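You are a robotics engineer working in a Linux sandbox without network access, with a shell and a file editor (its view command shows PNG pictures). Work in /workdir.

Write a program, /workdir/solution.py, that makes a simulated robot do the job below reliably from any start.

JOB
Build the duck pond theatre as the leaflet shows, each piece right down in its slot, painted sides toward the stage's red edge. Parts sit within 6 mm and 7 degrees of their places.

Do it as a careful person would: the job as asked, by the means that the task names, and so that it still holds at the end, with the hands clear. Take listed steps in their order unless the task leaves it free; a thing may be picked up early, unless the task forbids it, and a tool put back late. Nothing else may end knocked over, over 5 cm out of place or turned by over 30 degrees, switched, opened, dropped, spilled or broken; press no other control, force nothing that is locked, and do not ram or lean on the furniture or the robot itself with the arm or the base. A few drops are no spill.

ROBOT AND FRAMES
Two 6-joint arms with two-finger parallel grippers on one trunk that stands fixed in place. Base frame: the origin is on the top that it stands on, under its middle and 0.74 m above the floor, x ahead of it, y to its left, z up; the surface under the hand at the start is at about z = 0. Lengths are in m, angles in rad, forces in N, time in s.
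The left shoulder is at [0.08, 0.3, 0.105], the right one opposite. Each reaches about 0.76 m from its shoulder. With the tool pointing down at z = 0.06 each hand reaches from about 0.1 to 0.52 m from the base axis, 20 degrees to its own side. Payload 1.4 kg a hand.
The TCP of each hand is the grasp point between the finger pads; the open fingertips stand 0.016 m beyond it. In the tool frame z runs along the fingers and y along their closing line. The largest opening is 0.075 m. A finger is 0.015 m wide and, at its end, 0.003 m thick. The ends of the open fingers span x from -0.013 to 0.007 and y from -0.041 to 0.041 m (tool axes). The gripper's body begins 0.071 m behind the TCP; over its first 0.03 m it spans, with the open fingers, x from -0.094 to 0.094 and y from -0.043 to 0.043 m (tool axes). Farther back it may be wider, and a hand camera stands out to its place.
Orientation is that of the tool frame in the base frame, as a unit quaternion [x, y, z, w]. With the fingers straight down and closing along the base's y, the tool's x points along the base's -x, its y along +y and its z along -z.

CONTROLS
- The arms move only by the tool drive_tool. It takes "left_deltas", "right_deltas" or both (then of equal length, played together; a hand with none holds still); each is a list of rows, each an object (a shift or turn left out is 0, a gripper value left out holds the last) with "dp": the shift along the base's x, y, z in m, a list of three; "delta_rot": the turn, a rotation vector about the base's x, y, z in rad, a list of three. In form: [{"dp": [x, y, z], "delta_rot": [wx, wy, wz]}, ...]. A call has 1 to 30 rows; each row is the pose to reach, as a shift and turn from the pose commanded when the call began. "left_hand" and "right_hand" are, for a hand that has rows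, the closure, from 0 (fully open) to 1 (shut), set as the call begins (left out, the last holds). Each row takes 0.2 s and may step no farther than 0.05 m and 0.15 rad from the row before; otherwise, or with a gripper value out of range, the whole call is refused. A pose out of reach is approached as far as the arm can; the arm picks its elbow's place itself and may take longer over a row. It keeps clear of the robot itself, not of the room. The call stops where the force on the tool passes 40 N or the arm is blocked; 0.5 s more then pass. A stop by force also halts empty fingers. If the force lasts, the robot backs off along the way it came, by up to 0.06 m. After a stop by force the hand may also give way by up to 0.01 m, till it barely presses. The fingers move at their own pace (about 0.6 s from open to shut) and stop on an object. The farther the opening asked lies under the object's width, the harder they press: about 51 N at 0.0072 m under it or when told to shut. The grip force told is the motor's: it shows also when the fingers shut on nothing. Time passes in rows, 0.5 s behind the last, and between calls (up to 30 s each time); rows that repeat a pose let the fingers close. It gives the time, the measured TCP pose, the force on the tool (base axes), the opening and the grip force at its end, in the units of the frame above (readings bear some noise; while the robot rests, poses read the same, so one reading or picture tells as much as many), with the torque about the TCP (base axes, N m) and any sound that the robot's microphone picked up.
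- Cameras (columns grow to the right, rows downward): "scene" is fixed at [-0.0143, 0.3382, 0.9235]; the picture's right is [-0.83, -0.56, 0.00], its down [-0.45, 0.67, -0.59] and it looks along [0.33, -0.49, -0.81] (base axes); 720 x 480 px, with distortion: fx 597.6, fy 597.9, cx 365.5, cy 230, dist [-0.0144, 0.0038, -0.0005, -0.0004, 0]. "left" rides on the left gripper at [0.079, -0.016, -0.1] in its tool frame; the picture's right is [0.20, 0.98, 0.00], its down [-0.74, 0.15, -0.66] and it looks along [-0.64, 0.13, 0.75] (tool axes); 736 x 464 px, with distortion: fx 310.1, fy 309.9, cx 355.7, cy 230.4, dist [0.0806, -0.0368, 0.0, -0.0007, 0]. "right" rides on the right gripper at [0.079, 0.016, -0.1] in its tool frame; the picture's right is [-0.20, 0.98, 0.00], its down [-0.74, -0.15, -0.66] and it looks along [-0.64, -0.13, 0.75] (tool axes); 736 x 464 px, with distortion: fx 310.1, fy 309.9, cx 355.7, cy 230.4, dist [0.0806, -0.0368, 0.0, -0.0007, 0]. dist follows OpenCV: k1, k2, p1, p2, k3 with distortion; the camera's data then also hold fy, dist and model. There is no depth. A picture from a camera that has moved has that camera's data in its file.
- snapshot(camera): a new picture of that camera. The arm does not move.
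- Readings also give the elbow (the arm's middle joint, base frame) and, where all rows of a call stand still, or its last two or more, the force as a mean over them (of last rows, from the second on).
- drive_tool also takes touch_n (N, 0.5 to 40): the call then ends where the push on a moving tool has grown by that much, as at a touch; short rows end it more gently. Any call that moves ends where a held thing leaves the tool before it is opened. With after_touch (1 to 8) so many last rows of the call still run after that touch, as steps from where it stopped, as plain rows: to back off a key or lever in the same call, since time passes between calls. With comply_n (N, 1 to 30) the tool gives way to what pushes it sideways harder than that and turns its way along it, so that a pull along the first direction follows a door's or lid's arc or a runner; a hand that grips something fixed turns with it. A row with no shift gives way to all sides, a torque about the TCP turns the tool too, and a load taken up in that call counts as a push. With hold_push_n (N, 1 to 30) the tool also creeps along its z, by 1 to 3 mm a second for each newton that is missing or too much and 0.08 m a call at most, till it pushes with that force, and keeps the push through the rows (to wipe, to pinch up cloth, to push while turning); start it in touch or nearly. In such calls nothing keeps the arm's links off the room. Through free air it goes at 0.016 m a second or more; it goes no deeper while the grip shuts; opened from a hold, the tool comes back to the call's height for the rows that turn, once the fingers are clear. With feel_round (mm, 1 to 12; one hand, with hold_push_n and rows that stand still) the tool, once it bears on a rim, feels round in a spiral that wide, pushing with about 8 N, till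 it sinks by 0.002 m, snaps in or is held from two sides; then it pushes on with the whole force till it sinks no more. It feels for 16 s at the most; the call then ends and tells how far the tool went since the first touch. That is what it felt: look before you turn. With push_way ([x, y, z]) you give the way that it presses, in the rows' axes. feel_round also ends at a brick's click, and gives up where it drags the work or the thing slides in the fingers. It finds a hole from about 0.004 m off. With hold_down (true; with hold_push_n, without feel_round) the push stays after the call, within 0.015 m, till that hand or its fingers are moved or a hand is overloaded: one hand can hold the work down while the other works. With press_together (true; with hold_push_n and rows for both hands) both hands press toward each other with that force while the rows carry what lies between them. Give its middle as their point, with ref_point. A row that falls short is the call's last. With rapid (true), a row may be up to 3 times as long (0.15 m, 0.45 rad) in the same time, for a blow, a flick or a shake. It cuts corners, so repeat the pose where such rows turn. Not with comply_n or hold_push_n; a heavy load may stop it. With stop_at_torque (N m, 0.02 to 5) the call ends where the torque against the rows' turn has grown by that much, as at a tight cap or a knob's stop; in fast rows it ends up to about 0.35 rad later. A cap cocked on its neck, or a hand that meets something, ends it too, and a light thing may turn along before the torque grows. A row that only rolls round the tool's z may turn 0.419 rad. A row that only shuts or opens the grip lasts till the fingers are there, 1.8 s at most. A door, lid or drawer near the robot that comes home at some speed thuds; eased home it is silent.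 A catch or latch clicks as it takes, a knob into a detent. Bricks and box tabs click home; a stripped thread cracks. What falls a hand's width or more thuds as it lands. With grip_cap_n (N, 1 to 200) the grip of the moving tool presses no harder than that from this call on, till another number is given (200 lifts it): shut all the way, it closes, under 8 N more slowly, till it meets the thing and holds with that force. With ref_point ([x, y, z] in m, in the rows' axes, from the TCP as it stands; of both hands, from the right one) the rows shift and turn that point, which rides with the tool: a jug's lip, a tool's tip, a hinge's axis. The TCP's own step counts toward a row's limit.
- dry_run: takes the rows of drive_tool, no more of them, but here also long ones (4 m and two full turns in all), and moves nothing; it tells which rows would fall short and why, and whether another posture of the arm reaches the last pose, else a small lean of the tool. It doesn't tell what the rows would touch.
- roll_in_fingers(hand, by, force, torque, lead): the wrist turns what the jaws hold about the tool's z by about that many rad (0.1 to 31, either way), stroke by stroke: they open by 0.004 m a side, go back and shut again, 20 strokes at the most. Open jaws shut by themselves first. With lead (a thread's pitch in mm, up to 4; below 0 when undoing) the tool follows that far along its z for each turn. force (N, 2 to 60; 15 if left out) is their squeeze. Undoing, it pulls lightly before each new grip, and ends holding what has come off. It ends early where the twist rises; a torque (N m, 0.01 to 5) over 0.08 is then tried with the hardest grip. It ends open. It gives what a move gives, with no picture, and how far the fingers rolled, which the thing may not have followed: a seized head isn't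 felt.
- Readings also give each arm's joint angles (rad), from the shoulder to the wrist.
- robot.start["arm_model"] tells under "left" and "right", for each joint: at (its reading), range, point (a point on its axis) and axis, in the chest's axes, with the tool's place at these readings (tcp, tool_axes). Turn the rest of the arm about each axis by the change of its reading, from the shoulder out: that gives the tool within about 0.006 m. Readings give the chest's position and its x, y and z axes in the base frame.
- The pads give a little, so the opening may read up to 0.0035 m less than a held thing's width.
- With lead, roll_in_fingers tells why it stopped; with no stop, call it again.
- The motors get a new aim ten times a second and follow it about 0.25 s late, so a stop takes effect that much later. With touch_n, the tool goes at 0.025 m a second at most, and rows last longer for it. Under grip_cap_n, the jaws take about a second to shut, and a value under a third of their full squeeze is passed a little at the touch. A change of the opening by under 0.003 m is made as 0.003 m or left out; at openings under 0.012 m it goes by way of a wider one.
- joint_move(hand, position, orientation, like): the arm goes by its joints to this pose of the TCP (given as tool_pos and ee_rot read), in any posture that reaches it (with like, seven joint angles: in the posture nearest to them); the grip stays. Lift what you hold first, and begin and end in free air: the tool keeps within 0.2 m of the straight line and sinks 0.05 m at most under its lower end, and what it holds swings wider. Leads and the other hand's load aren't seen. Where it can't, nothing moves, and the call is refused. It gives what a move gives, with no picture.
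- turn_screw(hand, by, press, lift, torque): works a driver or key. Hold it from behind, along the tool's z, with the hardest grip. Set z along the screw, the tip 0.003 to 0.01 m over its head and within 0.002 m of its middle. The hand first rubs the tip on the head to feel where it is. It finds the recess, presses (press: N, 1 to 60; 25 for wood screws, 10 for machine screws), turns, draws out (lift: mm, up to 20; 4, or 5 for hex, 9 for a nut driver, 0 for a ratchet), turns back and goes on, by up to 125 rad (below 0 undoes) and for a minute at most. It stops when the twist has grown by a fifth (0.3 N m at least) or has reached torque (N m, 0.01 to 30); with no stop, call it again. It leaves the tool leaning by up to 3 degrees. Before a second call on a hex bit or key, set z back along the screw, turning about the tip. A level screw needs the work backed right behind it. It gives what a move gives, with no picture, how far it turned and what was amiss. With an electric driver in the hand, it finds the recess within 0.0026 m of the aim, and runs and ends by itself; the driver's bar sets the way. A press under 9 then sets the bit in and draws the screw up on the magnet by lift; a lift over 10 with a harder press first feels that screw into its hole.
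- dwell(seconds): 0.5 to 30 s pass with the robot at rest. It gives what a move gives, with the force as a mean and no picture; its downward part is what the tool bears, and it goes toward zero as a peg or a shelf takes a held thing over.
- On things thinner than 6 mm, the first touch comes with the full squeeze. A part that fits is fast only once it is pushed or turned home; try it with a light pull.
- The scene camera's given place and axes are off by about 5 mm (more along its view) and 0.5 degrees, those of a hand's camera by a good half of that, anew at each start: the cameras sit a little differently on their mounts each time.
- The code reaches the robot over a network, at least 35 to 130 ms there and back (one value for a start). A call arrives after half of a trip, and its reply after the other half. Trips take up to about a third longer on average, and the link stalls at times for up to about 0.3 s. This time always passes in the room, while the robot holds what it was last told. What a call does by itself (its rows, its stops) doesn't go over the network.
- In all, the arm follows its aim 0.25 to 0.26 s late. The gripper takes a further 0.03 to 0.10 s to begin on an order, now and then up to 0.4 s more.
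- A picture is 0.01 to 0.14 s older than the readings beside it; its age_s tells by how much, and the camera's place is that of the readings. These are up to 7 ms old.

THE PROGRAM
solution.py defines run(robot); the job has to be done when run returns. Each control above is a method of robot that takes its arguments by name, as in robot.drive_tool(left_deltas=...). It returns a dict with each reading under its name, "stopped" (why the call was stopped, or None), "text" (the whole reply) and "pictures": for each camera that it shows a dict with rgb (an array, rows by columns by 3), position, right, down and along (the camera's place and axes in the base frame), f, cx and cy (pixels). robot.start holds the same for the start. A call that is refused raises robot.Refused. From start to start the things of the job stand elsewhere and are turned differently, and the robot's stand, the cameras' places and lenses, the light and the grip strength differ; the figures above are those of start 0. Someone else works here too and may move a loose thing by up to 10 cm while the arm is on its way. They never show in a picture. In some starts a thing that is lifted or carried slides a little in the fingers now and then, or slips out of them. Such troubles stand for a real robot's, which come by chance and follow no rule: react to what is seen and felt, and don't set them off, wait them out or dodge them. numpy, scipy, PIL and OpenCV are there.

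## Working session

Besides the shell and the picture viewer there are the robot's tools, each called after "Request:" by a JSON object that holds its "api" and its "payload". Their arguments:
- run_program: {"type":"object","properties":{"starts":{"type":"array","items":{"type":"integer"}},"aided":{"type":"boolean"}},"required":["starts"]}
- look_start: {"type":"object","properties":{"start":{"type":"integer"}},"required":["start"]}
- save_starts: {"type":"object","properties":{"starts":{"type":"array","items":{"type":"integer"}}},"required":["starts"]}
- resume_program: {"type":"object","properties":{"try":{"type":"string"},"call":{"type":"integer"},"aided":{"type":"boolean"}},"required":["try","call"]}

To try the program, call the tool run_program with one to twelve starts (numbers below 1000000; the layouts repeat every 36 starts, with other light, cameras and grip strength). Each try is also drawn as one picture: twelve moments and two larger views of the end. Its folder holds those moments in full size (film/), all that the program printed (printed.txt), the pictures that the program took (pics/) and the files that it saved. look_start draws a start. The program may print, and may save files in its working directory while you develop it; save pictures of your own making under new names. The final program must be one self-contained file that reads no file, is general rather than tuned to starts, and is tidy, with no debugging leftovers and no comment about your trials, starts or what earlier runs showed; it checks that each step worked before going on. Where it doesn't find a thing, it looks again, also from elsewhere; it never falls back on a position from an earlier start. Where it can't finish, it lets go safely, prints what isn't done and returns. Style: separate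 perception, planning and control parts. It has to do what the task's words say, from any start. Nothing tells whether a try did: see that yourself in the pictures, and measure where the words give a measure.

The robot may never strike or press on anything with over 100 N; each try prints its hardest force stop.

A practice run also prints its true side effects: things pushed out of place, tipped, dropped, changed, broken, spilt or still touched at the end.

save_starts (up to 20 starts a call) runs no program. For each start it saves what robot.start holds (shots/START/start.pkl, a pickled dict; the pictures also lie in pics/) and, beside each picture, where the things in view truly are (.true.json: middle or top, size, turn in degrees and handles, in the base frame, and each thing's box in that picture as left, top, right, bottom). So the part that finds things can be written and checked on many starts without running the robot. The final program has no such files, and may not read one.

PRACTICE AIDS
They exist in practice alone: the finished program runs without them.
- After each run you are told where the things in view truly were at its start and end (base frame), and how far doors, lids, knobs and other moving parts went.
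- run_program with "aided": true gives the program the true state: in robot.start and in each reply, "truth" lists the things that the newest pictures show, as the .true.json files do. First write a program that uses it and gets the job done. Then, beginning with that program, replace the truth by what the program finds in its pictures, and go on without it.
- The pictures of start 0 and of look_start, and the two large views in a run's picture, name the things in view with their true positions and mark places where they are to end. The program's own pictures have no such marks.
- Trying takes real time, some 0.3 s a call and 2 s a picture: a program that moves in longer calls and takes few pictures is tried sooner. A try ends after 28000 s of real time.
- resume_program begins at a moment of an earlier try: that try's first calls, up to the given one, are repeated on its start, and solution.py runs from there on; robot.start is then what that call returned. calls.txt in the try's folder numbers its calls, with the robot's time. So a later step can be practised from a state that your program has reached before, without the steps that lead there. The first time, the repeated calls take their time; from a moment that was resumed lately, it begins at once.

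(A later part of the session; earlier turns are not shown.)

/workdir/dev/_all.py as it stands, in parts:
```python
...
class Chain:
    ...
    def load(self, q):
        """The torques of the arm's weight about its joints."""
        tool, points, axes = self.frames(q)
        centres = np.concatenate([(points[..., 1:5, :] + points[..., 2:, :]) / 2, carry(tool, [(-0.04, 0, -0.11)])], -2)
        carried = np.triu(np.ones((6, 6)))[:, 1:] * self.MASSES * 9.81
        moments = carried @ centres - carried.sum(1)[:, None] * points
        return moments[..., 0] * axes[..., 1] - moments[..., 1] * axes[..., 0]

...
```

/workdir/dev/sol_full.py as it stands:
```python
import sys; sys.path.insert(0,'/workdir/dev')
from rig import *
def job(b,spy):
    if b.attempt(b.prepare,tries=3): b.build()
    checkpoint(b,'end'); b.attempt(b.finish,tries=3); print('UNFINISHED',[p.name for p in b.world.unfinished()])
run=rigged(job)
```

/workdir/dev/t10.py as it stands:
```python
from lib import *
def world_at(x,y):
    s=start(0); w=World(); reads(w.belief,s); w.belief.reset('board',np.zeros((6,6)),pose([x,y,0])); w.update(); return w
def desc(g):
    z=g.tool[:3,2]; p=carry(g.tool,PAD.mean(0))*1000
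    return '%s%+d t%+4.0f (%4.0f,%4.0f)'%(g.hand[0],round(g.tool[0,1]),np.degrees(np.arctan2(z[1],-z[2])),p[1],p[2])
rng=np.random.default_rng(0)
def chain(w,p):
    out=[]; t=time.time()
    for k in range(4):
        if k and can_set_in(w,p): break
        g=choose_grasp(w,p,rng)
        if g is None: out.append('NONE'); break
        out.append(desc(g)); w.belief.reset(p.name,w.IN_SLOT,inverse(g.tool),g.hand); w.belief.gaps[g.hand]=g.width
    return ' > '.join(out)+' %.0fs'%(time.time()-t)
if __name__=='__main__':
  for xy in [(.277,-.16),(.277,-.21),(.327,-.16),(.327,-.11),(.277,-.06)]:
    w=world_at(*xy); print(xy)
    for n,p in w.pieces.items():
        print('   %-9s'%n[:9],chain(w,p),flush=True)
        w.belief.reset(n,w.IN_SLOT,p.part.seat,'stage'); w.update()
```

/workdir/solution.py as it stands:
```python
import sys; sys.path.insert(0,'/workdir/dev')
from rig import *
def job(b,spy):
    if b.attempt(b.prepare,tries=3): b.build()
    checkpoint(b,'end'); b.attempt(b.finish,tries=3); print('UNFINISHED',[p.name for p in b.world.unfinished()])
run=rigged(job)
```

```bash
cd /workdir; sed -n '/== .* sun/,/== .* hill/p' runs/020_start42/full.txt | cut -c1-170 | head -90
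```

```text
== [71] sun t=166 cpu=43
  [71] grasp sun right [ 0.   0.6 -0.8] [ 0.   0.  -0.3] 0.0108
    look 74 right b:589/0.97 stage:0/0.00 sun:86/0.63 [ 0.6 -0.6 -1. -3.8 0.8 -0.1] [ 0. -0. 0. -0. 0. 0.] [-0.  0.  0.  0.1 0.8 2.3]
    look 74 right b:589/0.97 stage:0/0.00 sun:87/0.62 J:sun [ 0.6 -0.6 -1. -3.8 0.8 -0.1] [ 0. -0. 0. -0. 0. 0.] [-0.1 -0.1 0.1 1.3 0.8 2.6]
    look 74 right b:589/0.97 stage:0/0.00 sun:82/0.61 J:sun [ 0.6 -0.6 -1. -3.8 0.8 -0.1] [ 0. -0. 0. -0. 0. 0.] [-0.1 -0.2 0.1 0.9 1.8 2.4]
    look 76 right b:555/0.98 stage:0/0.00 sun:90/0.65 [ 0. -0.2 -0.2 -0.6 0.4 2.5] [ 0. -0. -0. -0. 0. 0.] [ 0. -0.1 0.1 0. -0.1 -1.4]
    look 76 right b:555/0.98 stage:0/0.00 sun:91/0.65 J:sun [ 0. -0.3 -0.2 -0.6 0.5 2.4] [ 0. -0. 0. 0. 0. 0.] [-0. -0.4 0.2 3.5 -0.2 -2.4]
    look 76 right b:555/0.98 stage:0/0.00 sun:91/0.65 J:sun [ 0. -0.3 -0.2 -0.6 0.5 2.4] [ 0. -0. 0. 0. 0. 0.] [-0. -0.7 0.3 4.2 -0.7 -3. ]
  [77] settle [ 0.9 -0.3  1.1  3.7 -2.  -0.6] 1.59>1.06 [ 3.3  0.   0.  -3.7  0.   6.1]
  [78] shut [ 0.3 -0.4  1.   3.3  1.3  0.2] 0.0098 0.0108
    look 81 right b:576/0.95 stage:0/0.00 sun:75/0.39 [-0.9 0.3 -0.6 -1.1 1.8 1.2] [-0. 0. -0. 0. -0. -0.] [-1.1 -0.2 0.  1.8 3.7 0.7]
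    look 81 right b:576/0.95 stage:0/0.00 sun:75/0.38 J:sun [-0.9 0.3 -0.6 -1.1 1.8 1.1] [-0. 0. -0. -0. -0. -0.] [-1.1 -0.3 0.1 3.7 3.9 0.6]
    look 81 right b:575/0.95 stage:0/0.00 sun:78/0.39 J:sun [-0.9 0.3 -0.6 -1.1 1.8 1.1] [-0. 0. 0. 0. 0. -0.] [-1.1 -0.2 0.  0.9 3.4 0.3]
    look 81 right b:576/0.95 stage:0/0.00 [-0.9 0.3 -0.6 -1.1 1.8 1.2] [-0. 0. 0. 0. 0. -0.]
  [81] grip [ 0.4 -0.   0.9  0.   3.5 -0. ]
== [81] sun t=186 cpu=45
    look 85 left b:66/1.00 stage:776/0.97 sun:134/0.95 sky:238/0.94 [-0.2 0.1 -0.2 -1.1 -4.8 -3.7] [ 0.  0.  0.1 0.6 0.1 -0.1] [ 0.6 -0.5 0.9 0.2 -2.3 -0.5] [ 0.1 0.1 -0.
    look 86 right b:220/0.89 stage:230/0.89 sun:61/0.59 sky:142/0.97 [-0.5 0.  0.1 0.4 2.2 2. ] [0. 0. 0. 0.4 0.2 0. ] [-0.8 0.1 0. -0.2 3.5 1.3] [ 0.1 -0. -0.1 0.5 1.  0
    look 86 right b:220/0.89 stage:230/0.89 sun:58/0.60 sky:142/0.96 J:sun [-0.5 0.1 0.1 0.3 2.1 2. ] [0. 0. 0. 0.4 0.2 0. ] [-0.8 0.5 -0.  0.4 3.2 1.5] [ 0.1 0. -0.1 0.4
    look 86 right b:219/0.89 stage:230/0.89 sun:58/0.60 sky:142/0.96 J:sun [-0.5 0.1 0.1 0.3 2.1 2. ] [0. 0. 0. 0.4 0.2 0. ] [-0.8 0.5 -0.  0.6 3.1 1.6] [ 0.1 0. -0.1 0.4
  [87] settle [-0.3 -0.   0.1 -0.4  1.8 -0.8] glide
    look 88 left b:72/0.99 stage:775/0.97 sun:121/0.89 sky:238/0.94 [-0.  0.1 -0.1 -0.3 -0.1 -0.3] [-0.  0.1 0.  0.6 -0.1 -0.2] [ 0.4 -0.2 -0.6 0.2 -1.4 0.9] [ 0.  0.1 0.
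    look 89 right b:224/0.86 stage:305/0.89 sun:62/0.49 sky:151/0.80 [-0.3 -0.2 -0.3 -0.4 2.6 -1.2] [ 0. -0.  0.  0.4 0.1 0.4] [-0.4 0.1 0.1 -0.4 3. -0.4] [ 0. -0. -0.  0
    look 89 right b:224/0.86 stage:305/0.89 sun:59/0.52 sky:152/0.81 J:sun [-0.3 -0.2 -0.3 -0.5 2.5 -1.2] [ 0. -0.  0.  0.4 0.1 0.5] [-0.4 0.1 0.1 -3.7 3. -1.3] [ 0. -0. 
    look 89 right b:224/0.86 stage:305/0.89 sun:59/0.52 sky:152/0.81 J:sun [-0.3 -0.2 -0.3 -0.5 2.5 -1.2] [ 0. -0.  0.  0.4 0.1 0.5] [-0.4 0.3 0.1 -5.9 3.2 -1.5] [ 0. -0.
  [89] lined [ -0.1  -0.1   0.5  -3.8 -14.2  -0.5] 0 [ 0.2  0.  -1.  -0.5  2.9 -0. ]
  [90] plunged [-3.7  0.4 17.7 -3.7  0.4 17.8] 0
    look 92 left b:72/0.99 stage:775/0.97 sun:119/0.89 sky:213/0.95 [ 0.  0. -0.2 -0.6 0.1 -0.5] [-0.1 0.1 0.  0.4 -0.1 -0.6] [ 0.  0.2 0.2 -0.4 0. -0.2] [ 0.  0.4 -0. -1
    look 93 right b:251/0.85 stage:343/0.91 sun:47/0.71 sky:147/0.88 [-0.  0.1 0.3 -0.8 -1.2 0.9] [ 0.2 -0.  0.  0.4 0.3 1. ] [-0.2 0.  0.1 0.1 -1.6 1.5] [ 0.1 -0.1 -0.1 
    look 93 right b:251/0.85 stage:343/0.91 sun:46/0.70 sky:147/0.88 J:sun [-0.  0.1 0.3 -0.8 -1.2 0.9] [ 0.2 -0.  0.  0.4 0.3 1. ] [-0.2 -0.2 0.2 4.3 -1.4 1.7] [ 0.1 -0.
    look 93 right b:251/0.85 stage:343/0.91 sun:46/0.72 sky:147/0.88 J:sun [-0.  0.1 0.4 -0.8 -1.2 0.9] [ 0.2 -0.  0.  0.4 0.3 1. ] [-0.2 -0.2 0.2 4.2 -1.4 1.7] [ 0.1 -0.
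  [93] hook False -0.18252462650335408 16.975771755169593 -0.05684580237614013
    look 95 left b:76/0.99 stage:779/0.98 sun:113/0.88 sky:201/0.99 [ 0.  0.1 0.  0.2 -0.3 0.3] [-0.1 -0.  0.  0.5 -0.1 -0.3] [ 0.1 -0. -0.1 -0.3 -0.6 0.5] [ 0.1 0.2 -0.1
    look 96 right b:237/0.89 stage:360/0.93 sun:44/0.71 sky:142/0.88 [ 0.1 0.1 0.1 0. -0.9 1.1] [ 0.1 -0.  0.  0.2 0.2 0.8] [-0.  0.  0.1 0. -0.3 1.1] [-0. -0.1 0.  1.  0
    look 96 right b:238/0.90 stage:360/0.92 sun:46/0.74 sky:142/0.88 J:sun [ 0.1 0.1 0.1 -0.1 -0.9 1.1] [ 0.1 -0.  0.  0.3 0.2 0.8] [-0. -0.1 0.3 4.1 -0.1 0.9] [-0. -0.  
    look 96 right b:238/0.90 stage:360/0.92 sun:46/0.74 sky:142/0.88 J:sun [ 0.1 0.1 0.1 -0.1 -0.9 1.1] [ 0.1 -0.  0.  0.3 0.2 0.8] [-0. -0.1 0.3 4.2 -0.1 0.9] [-0. -0.  
  [96] hook True 0.23768814463019824 10.322116520442542 -0.058552478910632255
    look 97 left b:74/1.00 stage:779/0.98 sun:112/0.88 sky:201/0.99 [ 0.  0.1 -0.1 0.4 -0.  0.2] [-0. -0.  0.  0.5 -0.2 -0.3] [ 0.1 -0.1 0. -0.3 -0.8 0.8] [ 0.1 0.2 -0. -
    look 98 right b:231/0.90 stage:361/0.92 sun:45/0.74 sky:142/0.88 [ 0.1 0.  0.1 0. -0.4 0.1] [ 0.1 -0.  0.  0.2 0.1 0.7] [-0.  0.  0.1 0.  0.6 0.8] [-0.1 -0.1 0.  1.3 
    look 98 right b:231/0.90 stage:361/0.93 sun:40/0.69 sky:142/0.88 J:sun [ 0.1 0.  0.1 -0. -0.5 0.1] [ 0.1 -0.  0.  0.3 0.1 0.7] [-0. -0.3 0.3 6.1 0.6 0.3] [-0.1 -0.1 0
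    look 98 right b:231/0.90 stage:361/0.93 sun:40/0.69 sky:142/0.88 J:sun [ 0.1 0.  0.1 -0. -0.5 0.1] [ 0.1 -0.  0.  0.3 0.1 0.7] [-0. -0.3 0.3 6.2 0.6 0.3] [-0.1 -0.1 0
  [98] notch [-0.6  0.2 10.4] 0.24188966451169455 -0.06806641545511989 -0.057739753630811914
  [99] plunged [ 1.6  0.2 -0.3  1.7  0.2 -0.2] 0
    look 101 left b:72/0.99 stage:783/0.98 sun:110/0.88 sky:204/0.96 [ 0.  0. -0.1 -0.7 0.3 0.5] [-0.1 0.  0.  0.6 -0.3 -0.4] [ 0.  0.2 -0.1 -0.2 -0.4 -0.1] [ 0.1 0.5 -0.
    look 102 right b:256/0.82 stage:388/0.92 sun:45/0.79 sky:158/0.88 [-0.1 0.1 0.1 -0.3 0.6 0.3] [ 0.1 -0.  0.  0.4 0.3 0.4] [-0.2 0.  0.1 0.1 0.1 0.9] [-0.2 -0.1 0.1 1.
    look 102 right b:256/0.82 stage:388/0.92 sun:44/0.79 sky:158/0.89 J:sun [-0.1 0.1 0.1 -0.3 0.6 0.3] [ 0.1 -0.  0.  0.4 0.3 0.4] [-0.2 -0.2 0.2 2.2 0.4 0.4] [-0.2 -0.1
    look 102 right b:256/0.82 stage:388/0.92 sun:44/0.79 sky:158/0.89 J:sun [-0.1 0.1 0.1 -0.3 0.6 0.3] [ 0.1 -0.  0.  0.4 0.3 0.4] [-0.2 -0.2 0.2 2.5 0.5 0.4] [-0.2 -0.1
  [102] sunk [-0.3  0.4  0.1 -0.3  0.4  0.1] True -0.01154312456375324
    look 105 left b:72/0.99 stage:789/0.97 sun:171/0.93 sky:210/0.95 [ 0.  0.1 -0.1 -0.1 -0.2 0. ] [-0.2 -0.  0.  0.4 -0.1 -1.4] [ 1.5 -0.2 -0.4 3. 17. -3.9] [-0.1 0. -0.
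    look 106 right b:230/0.95 stage:315/0.90 sun:84/0.77 sky:154/0.89 [-0.2 -0.1 0. -1.  0.9 1. ] [0.2 0. 0. 0.4 0.3 1. ] [-0.5 0.2 0.2 -0.9 -8.7 -0.6] [-0. -0.1 0.1 1.9 
  [106] left [-0.2  0.4 -0.1 -0.3  0.4 -0.1] True -0.003195190378825063
    look 110 left b:458/0.95 stage:722/0.83 [-0.3 -0.1 -0.9 1.5 2.6 -2. ] [-0.1 0.1 0.1 0. -0. -0.5]
    look 110 left b:456/0.95 stage:719/0.84 sky:349/0.97 sun:95/0.79 [-0.  0.1 -0.1 -0.1 -0.1 -0.2] [-0.  0.1 0.1 -0. -0. -0.3] [-0.1 -0.7 0.3 -1.1 -0.2 0.3] [ 0. -0.2 0.
    look 110 left b:456/0.95 stage:717/0.84 sun:95/0.78 sky:349/0.97 [-0.  0. -0. -0. -0.1 -0.1] [-0.  0.  0.1 -0. -0. -0.2] [-0.  0.2 0.1 -0.5 -0.4 -0.3] [-0. -0.  0.1 -
  [110] survey sky:True/-1 sun:True/-3
== [110] hill t=240 cpu=54
```

```bash
cd /workdir; sed -n 1,281p src/p4_edges.py
```

```text
# ======================================================================================
# Perception: fitting the model's edges to pictures
# ======================================================================================


def tones(colours):
    """Colours in a space where shade counts for little and hue for much."""
    logs = np.log(colours + np.float32(25))
    return logs - np.float32(0.25) * (logs[..., :1] + logs[..., 1:2] + logs[..., 2:])


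class View:
    """A picture, its lens, the pose of its camera in the board's frame, how far off the robot covers each pixel,
    and the fingers as they stood."""

    def __init__(self, picture):
        self.image = np.asarray(picture["rgb"], np.float32)
        self.size = np.array(self.image.shape[1::-1])
        self.focal = np.array([picture["f"], picture.get("fy", picture["f"])])
        self.centre = np.array([picture["cx"], picture["cy"]])
        self.lens = np.array(picture.get("dist", np.zeros(5)), float)
        axes = Rotation.from_matrix(np.c_[picture["right"], picture["down"], picture["along"]]).as_matrix()
        self.told = pose(picture["position"], axes)
        self.pose = self.told.copy()
        self.cover = np.full(self.image.shape[:2], np.inf, np.float32)
        self.fingers, self._slopes = [], {}

    def pixels(self, local):
        x, y = (local[..., :2] / np.maximum(local[..., 2:], 1e-3)).T
        k1, k2, p1, p2, k3 = self.lens
        r = np.minimum(x * x + y * y, 2.4)
        gain = 1 + r * (k1 + r * (k2 + r * k3))
        bent = np.stack([x * gain + 2 * p1 * x * y + p2 * (r + 2 * x * x),
                         y * gain + 2 * p2 * x * y + p1 * (r + 2 * y * y)]).T
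        return bent * self.focal + self.centre

    def project(self, points):
        return self.pixels(carry(inverse(self.pose), points))

    def pixel_rates(self, points):
        """How the points' pixels change as they move, n x 2 x 3."""
        here = self.project(points)
        return np.stack([(self.project(points + step) - here) / 1e-5 for step in np.eye(3) * 1e-5], axis=2)

    def rays(self, pixels):
        matrix = np.array([[self.focal[0], 0, self.centre[0]], [0, self.focal[1], self.centre[1]], [0, 0, 1]])
        flat = cv2.undistortPoints(np.asarray(pixels, float).reshape(-1, 1, 2), matrix, self.lens)[:, 0]
        return unit(np.c_[flat, np.ones(len(flat))]) @ self.pose[:3, :3].T

    def shows(self, points, border=4):
        local = carry(inverse(self.pose), points)
        pixels = self.pixels(local)
        shown = (local[:, 2] > 0.02) & (pixels > border).all(1) & (pixels < self.size - 1 - border).all(1)
        cells = pixels[shown].astype(int)
        shown[shown] = local[shown, 2] < self.cover[cells[:, 1], cells[:, 0]]
        return shown

    def cover_with(self, centres, radii):
        local = carry(inverse(self.pose), centres)
        for index in np.argsort(-local[:, 2]):
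            spot, radius = local[index], radii[index]
            way = unit(spot)
            sideways = unit(np.cross(way, (0.1, 1, 0)))
            rim = spot + 1.1 * radius * ellipse(0, 0, 1) @ np.array([sideways, np.cross(way, sideways)])
            if rim[:, 2].max() > 0.01 and way[2] > 0.15:
                rim[:, 2] = np.maximum(rim[:, 2], 0.01)
                outline = cv2.convexHull(self.pixels(rim).astype(np.int32))
                cv2.fillConvexPoly(self.cover, outline, float(spot[2] - radius))

    def colours(self, pixels):
        grid = np.asarray(pixels, np.float32).reshape(len(pixels), -1, 2)
        found = cv2.remap(self.image, grid[..., 0], grid[..., 1], cv2.INTER_LINEAR, borderMode=cv2.BORDER_REPLICATE)
        return found.reshape(*np.shape(pixels)[:-1], 3)

    def slopes(self, blur, pixels):
        """Gradients of the tones along columns and rows, scaled so that a step's peak is its height."""
        stride = max(1, int(blur / 2))
        if blur not in self._slopes:
            gradients = np.gradient(cv2.GaussianBlur(tones(self.image), (0, 0), blur), axis=(1, 0))
            self._slopes[blur] = np.float16(np.concatenate(gradients, axis=2)[::stride, ::stride] * 2.5 * blur)
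        cells = np.clip(np.rint(pixels / stride).astype(int), 0, (self.size - 1) // stride)
        return np.float32(self._slopes[blur][cells[..., 1], cells[..., 0]])


def floor(origin, rays):
    """Where rays meet the table's plane; far off for those that do not sink."""
    return origin + rays * origin[2] / np.maximum(-rays[:, 2:], 1e-4)


def trace(origin, rays, bodies, shrink=0.0):
    """The distance to the first body along each ray, and the colour expected there."""
    reach = np.full(len(rays), np.inf)
    colours = np.where((np.abs(floor(origin, rays)[:, :2]) < TABLE_REACH * MM).all(1)[:, None], TABLE, WALL).astype(float)
    for body in bodies:
        start, ways = carry(inverse(body.pose), origin), rays @ body.pose[:3, :3]
        middle, radius = (body.shape.low + body.shape.high) / 2, np.linalg.norm(body.shape.high - body.shape.low) / 2
        offset = middle - start
        near = np.flatnonzero(offset @ offset - np.maximum(ways @ offset, 0) ** 2 < (radius + MM) ** 2)
        for solid in body.shape.solids if len(near) else ():
            hit, distance, colour = solid.cast(start, ways[near], shrink, body.pose[2, :3])
            nearer = distance < reach[near[hit]]
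            hit = near[hit[nearer]]
            reach[hit], colours[hit] = distance[nearer], colour[nearer]
    return reach, colours


class Edges:
    """The edge points of a body that a view should show, with the step in tone expected across each."""
    LEAST_STEP = 0.12

    def __init__(self, view, body, scene, pitch=4.0):
        self.view, self.body = view, body
        shape, eye = body.shape, view.pose[:3, 3]
        points = carry(body.pose, shape.points)
        first, second = np.einsum("nfc,nc->fn", shape.facets, unit(shape.points - carry(inverse(body.pose), eye)))
        grazed = (first != 0) & (second == 0) & (first > -0.16)
        chosen = np.flatnonzero(view.shows(points) & (first * second <= 0) & ~grazed)
        along = view.project(points[chosen] + shape.directions[chosen] @ body.pose[:3, :3].T * shape.SPACING)
        along -= view.project(points[chosen])
        dense = shape.rank[chosen] < np.linalg.norm(along, axis=1) / pitch
        for finger in view.fingers:
            dense &= finger.shape.distance(carry(inverse(finger.pose), points[chosen])) > 1.5 * MM
        chosen, along = chosen[dense], unit(along[dense])
        lengths = np.linalg.norm(points[chosen] - eye, axis=1)
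        clear = trace(eye, unit(points[chosen] - eye), scene, 0.3 * MM)[0] > lengths - 0.5 * MM
        chosen, along, lengths = chosen[clear], along[clear], lengths[clear]
        normals, steps = np.c_[-along[:, 1], along[:, 0]], np.zeros((len(chosen), 3))
        if len(chosen):
            pixels = view.project(points[chosen])
            sides = tones(trace(eye, view.rays(np.r_[pixels + 1.3 * normals, pixels - 1.3 * normals]), scene)[1])
            steps = sides[:len(chosen)] - sides[len(chosen):]
        strong = np.linalg.norm(steps, axis=1) > self.LEAST_STEP
        self.index, self.normals = chosen[strong], normals[strong]
        self.heights, self.tints = np.linalg.norm(steps[strong], axis=1), unit(steps[strong])
        self.tolerances = np.hypot(0.9, 0.25 * MM * view.focal[0] / lengths[strong])
        self.found = self.strengths = self.misses = self.clarity = None

    def __len__(self):
        return len(self.index)

    def points(self):
        return carry(self.body.pose, self.body.shape.points[self.index])

    def search(self, span, most=4):
        """Finds the likeliest real edges along each point's normal, within span pixels."""
        offsets = np.arange(-span - 1, span + 1.01, 0.5)
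        pixels = self.view.project(self.points())
        line = pixels[:, None] + offsets[:, None] * self.normals[:, None]
        along = np.c_[self.normals[:, 1], -self.normals[:, 0]][:, None]
        profile = sum(self.view.colours(line + side * along) for side in (-1, 0, 1)) / 3
        close = profile[:, np.abs(offsets) <= 1.5]
        self.clarity = np.clip([(close.max((1, 2)) - 40) / 50, (250 - close.min((1, 2))) / 25, (self.heights - 0.1) / 0.15], 0, 1).prod(0)
        plain, steps = (p[:, 3:] + p[:, 2:-1] - p[:, 1:-2] - p[:, :-3] for p in (profile, tones(profile)))
        sizes = np.linalg.norm(steps, axis=2)
        matching = np.einsum("nkc,nc->nk", steps, self.tints) / (sizes + 1e-6)
        plain = np.linalg.norm(plain - 0.5 * plain.mean(2, keepdims=True), axis=2)
        response = np.where(matching > 0.3, np.sqrt(np.abs(matching)) * plain, 0)
        before, here, after = response[:, :-2], response[:, 1:-1], response[:, 2:]
        peak = (here >= before) & (here > after) & (before > 0) & (after > 0)
        strength = np.clip((sizes[:, 1:-1] - 0.02) / (0.3 * self.heights[:, None] + 0.03), 0, 1)
        strength *= peak * np.clip(1.4 * matching[:, 1:-1], 0, 1)
        places = offsets[2:-3] + 0.25 + 0.25 * (before - after) / np.minimum(before - 2 * here + after, -1e-6)
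        best = np.argsort(-strength + 0.01 * np.abs(offsets[2:-3]), axis=1)[:, :most]
        self.strengths = np.take_along_axis(strength, best, 1)
        places = np.where(self.strengths > 0, np.take_along_axis(places, best, 1), 0)
        self.found = places + (pixels * self.normals).sum(1)[:, None]

    def weigh(self, width):
        """Each point's distance to its best edge at this width of doubt, and its weight."""
        gaps = self.found - (self.view.project(self.points()) * self.normals).sum(1)[:, None]
        weights = self.strengths / (1 + (gaps / width) ** 2) ** 2
        best = weights.argmax(1)[:, None]
        gaps, strengths = np.take_along_axis(gaps, best, 1)[:, 0], np.take_along_axis(self.strengths, best, 1)[:, 0]
        self.misses = np.where(strengths > 0.2, np.abs(gaps) / self.tolerances, np.inf)
        return gaps, weights.max(1)


class Fit:
    """Moves the loose cameras and bodies, within their joint covariance, till the model's edges meet the pictures'."""
    NOISE, GOOD = 0.9, 0.55

    def __init__(self, views, targets, scene, loose, covariance):
        self.views, self.targets, self.scene, self.loose = views, targets, scene, loose
        self.start = [thing.pose.copy() for thing in loose]
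        values, vectors = np.linalg.eigh(covariance)
        kept = values > 1e-14
        self.root = vectors[:, kept] * np.sqrt(values[kept])
        self.state = np.zeros(kept.sum())
        self.information = np.eye(kept.sum())
        self.sets = []

    def _place(self, state):
        self.state = state
        for thing, start, step in zip(self.loose, self.start, (self.root @ state).reshape(-1, 6)):
            thing.pose = nudged(start, step)

    def _sample(self, pitch):
        sets = (Edges(view, body, self.scene + view.fingers, pitch) for view in self.views for body in self.targets)
        self.sets = [edges for edges in sets if len(edges)]

    def _rates(self, edges):
        points = edges.points()
        rates = edges.view.pixel_rates(points)
        full = np.zeros((len(points), 2, len(self.root)))
        for place, thing in enumerate(self.loose):
            sign = 1 if thing is edges.body else -1 if thing is edges.view else 0
            if sign:
                arms = (points - thing.pose[:3, 3])[:, None]
                full[:, :, 6 * place:6 * place + 6] = sign * np.concatenate([rates, np.cross(arms, rates)], axis=2)
        return full @ self.root

    def hunt(self, rng, draws=500):
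        """A random search that narrows down on the best overlap of the edges, from blurred to sharp."""
        width = np.eye(len(self.state)) * 1.3
        for _ in range(9):
            self._sample(9.0)
            if not self.sets:
                return
            rates = [self._rates(edges) for edges in self.sets]
            across = np.vstack([np.einsum("nc,ncp->np", e.normals, r) for e, r in zip(self.sets, rates)])
            doubt = np.percentile(np.linalg.norm(across @ width, axis=1), 75)
            if doubt < 1.6:
                return
            blur = min((1.5, 2.5, 4.0, 7.0), key=lambda b: abs(b - 0.35 * doubt))
            for _ in range(2):
                centre = np.zeros(len(self.state)) if _ == 0 else centre
                steps = centre + rng.standard_normal((draws, len(self.state))) @ width.T
                steps[0] = centre
                scores = self._overlap(rates, steps, blur, rng) - 0.002 * np.square(self.state + steps).sum(1)
                best = steps[np.argsort(-scores)[:draws // 25]]
                weights = np.linspace(1, 0.1, len(best)) ** 3
                centre = weights @ best / weights.sum()
                width = np.linalg.cholesky(0.7 * np.cov(best.T).reshape(width.shape) + 0.3 * width @ width.T * 0.6)
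            self._place(self.state + centre)

    def _overlap(self, rates, steps, blur, rng):
        total, count = np.zeros(len(steps)), 0
        share = min(1.0, 350 / sum(len(edges) for edges in self.sets))
        for edges, rate in zip(self.sets, rates):
            some = rng.random(len(edges)) < share
            view = edges.view
            pixels = view.project(edges.points()[some]) + np.einsum("ncp,sp->snc", rate[some], steps)
            pattern = (edges.normals[some, :, None] * edges.tints[some, None]).reshape(-1, 6)
            slopes = view.slopes(blur, pixels)
            match = np.einsum("snk,nk->sn", slopes, pattern)
            match = np.maximum(match, 0) ** 2 / (np.linalg.norm(slopes, axis=2) + 1e-6)
            total += np.tanh(match / (0.4 * edges.heights[some] + 0.04)).sum(1)
            count += some.sum()
        return total / max(count, 1)

    def refine(self, stages=((7, (4.0, 2.5, 1.6)), (3, (1.2, 0.8, 0.8)))):
        for span, widths in stages:
            self._sample(4.0)
            for edges in self.sets:
                edges.search(span)
            across = [np.einsum("nc,ncp->np", edges.normals, self._rates(edges)) for edges in self.sets]
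            for width in np.repeat(widths, 2):
                self.information, pull = np.eye(len(self.state)), -self.state
                for edges, rates in zip(self.sets, across):
                    gaps, weights = edges.weigh(width)
                    weighted = rates.T * weights / max(self.NOISE, width) ** 2
                    self.information = self.information + weighted @ rates
                    pull = pull + weighted @ gaps
                self._place(self.state + np.linalg.solve(self.information, pull))
        for edges in self.sets:
            edges.weigh(1.0)
        return self

    def covariance(self):
        return self.root @ np.linalg.solve(self.information, self.root.T)

    def support(self, body=None, view=None):
        """How many edge points should show clearly, and the share that lie on a real edge."""
        sets = [edges for edges in self.sets if body in (None, edges.body) and view in (None, edges.view)]
        count = sum(edges.clarity.sum() for edges in sets)
        return count, float(sum(edges.clarity[edges.misses < 1].sum() for edges in sets) / max(count, 1))

    def lead(self, body=None, view=None):
        """How many more of them lie on a real edge than a good fit needs."""
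        count, share = self.support(body, view)
        return count * (share - self.GOOD)
```

```bash
cd /workdir; cat > dev/t75.py <<'E'
import sys,glob,pickle,collections
for f in sorted(glob.glob('/workdir/runs/%03d_start*/log.pkl'%int(sys.argv[1]))):
    d=pickle.load(open(f,'rb')); by=collections.defaultdict(list)
    for v in d['views']: by[v['n']].append(v)
    out=[];none=0;tot=0
    for n,vs in by.items():
        held=[k for k,c in vs[0]['carriers'].items() if c in('left','right') and k in vs[0]['pieces']]
        if not held or held[0] not in vs[0]['targets'] or vs[0]['carriers'][held[0]]==vs[0]['camera']: continue
        c=[v for v in vs if v['targets']==vs[0]['targets']]; v=max(c,key=lambda v:v['merit'])
        cnt,sh=v['sup'][v['targets'].index(held[0])]; lead=cnt*(sh-.55); tot+=1
        if lead<-4: out.append('%d:%s %d/%.2f'%(n,held[0][:7],cnt,sh))
        elif lead<4: none+=1
    print(f.split('/')[-2],tot,'none',none,out)
E
python3 dev/t75.py 20
```

```text
020_start118 67 none 0 []
020_start154 55 none 0 []
020_start42 54 none 0 []
020_start43 48 none 0 []
020_start45 59 none 3 ['567:arch 335/0.52', '569:arch 323/0.42', '570:arch 320/0.41', '591:arch 305/0.49', '612:arch 324/0.48']
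020_start51 48 none 1 []
020_start52 50 none 0 []
020_start57 51 none 0 []
020_start78 54 none 0 []
020_start82 48 none 0 []
020_start88 48 none 0 []
```

```bash
cd /workdir; cp dev/sol_full.py solution.py; cat dev/t65.py; (time python3 dev/fake.py 0) 2>&1 | tail -15
```

```text
from t10 import *
import sys
def place(w,p,mid,yaw,lean):
    R=about(2,yaw)@about(1,lean); f=pose(np.r_[mid,0]*MM-R@((p.shape.low+p.shape.high)/2),R)
    return Ground([w.board,w.stage]).rest(p.shape,f[None])[0]
cases={6:((.327,-.11),(221,37),np.pi,0),10:((.327,-.11),(227,-174),0,None),15:((.277,-.16),(221,-128),-.03,0),16:((.277,-.16),(194,-16),.03,0)}
if __name__=='__main__':
  for n in map(int,sys.argv[1:]):
    print([t for t in truth(n) if 'arch' in t['name']])
    xy,mid,yaw,lean=cases[n]; w=world_at(*xy); w.leaflet.lost=False; w.suppose(w.leaflet,pose((.248,0,0),w.leaflet.rests[0]),.001)
    for k,p in w.pieces.items():
        if k!='arch': w.belief.reset(k,w.IN_SLOT,p.part.seat,'stage')
    p=w.pieces['arch']
    f=place(w,p,mid,yaw,lean) if lean is not None else pose((.2075,-.174,.0155),about(2,np.pi)@about(1,-np.radians(101)))
    for rep in range(3):
        w.suppose(p,f,.001); print(n,p.middle,p.outline(200)[:,2].min(),chain(w,p),flush=True)
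UNFINISHED []
calls 513 real 95 in calls 1 cpu 95 MB 201
rows 4158

real	1m35.720s
user	1m34.894s
sys	0m0.688s
```

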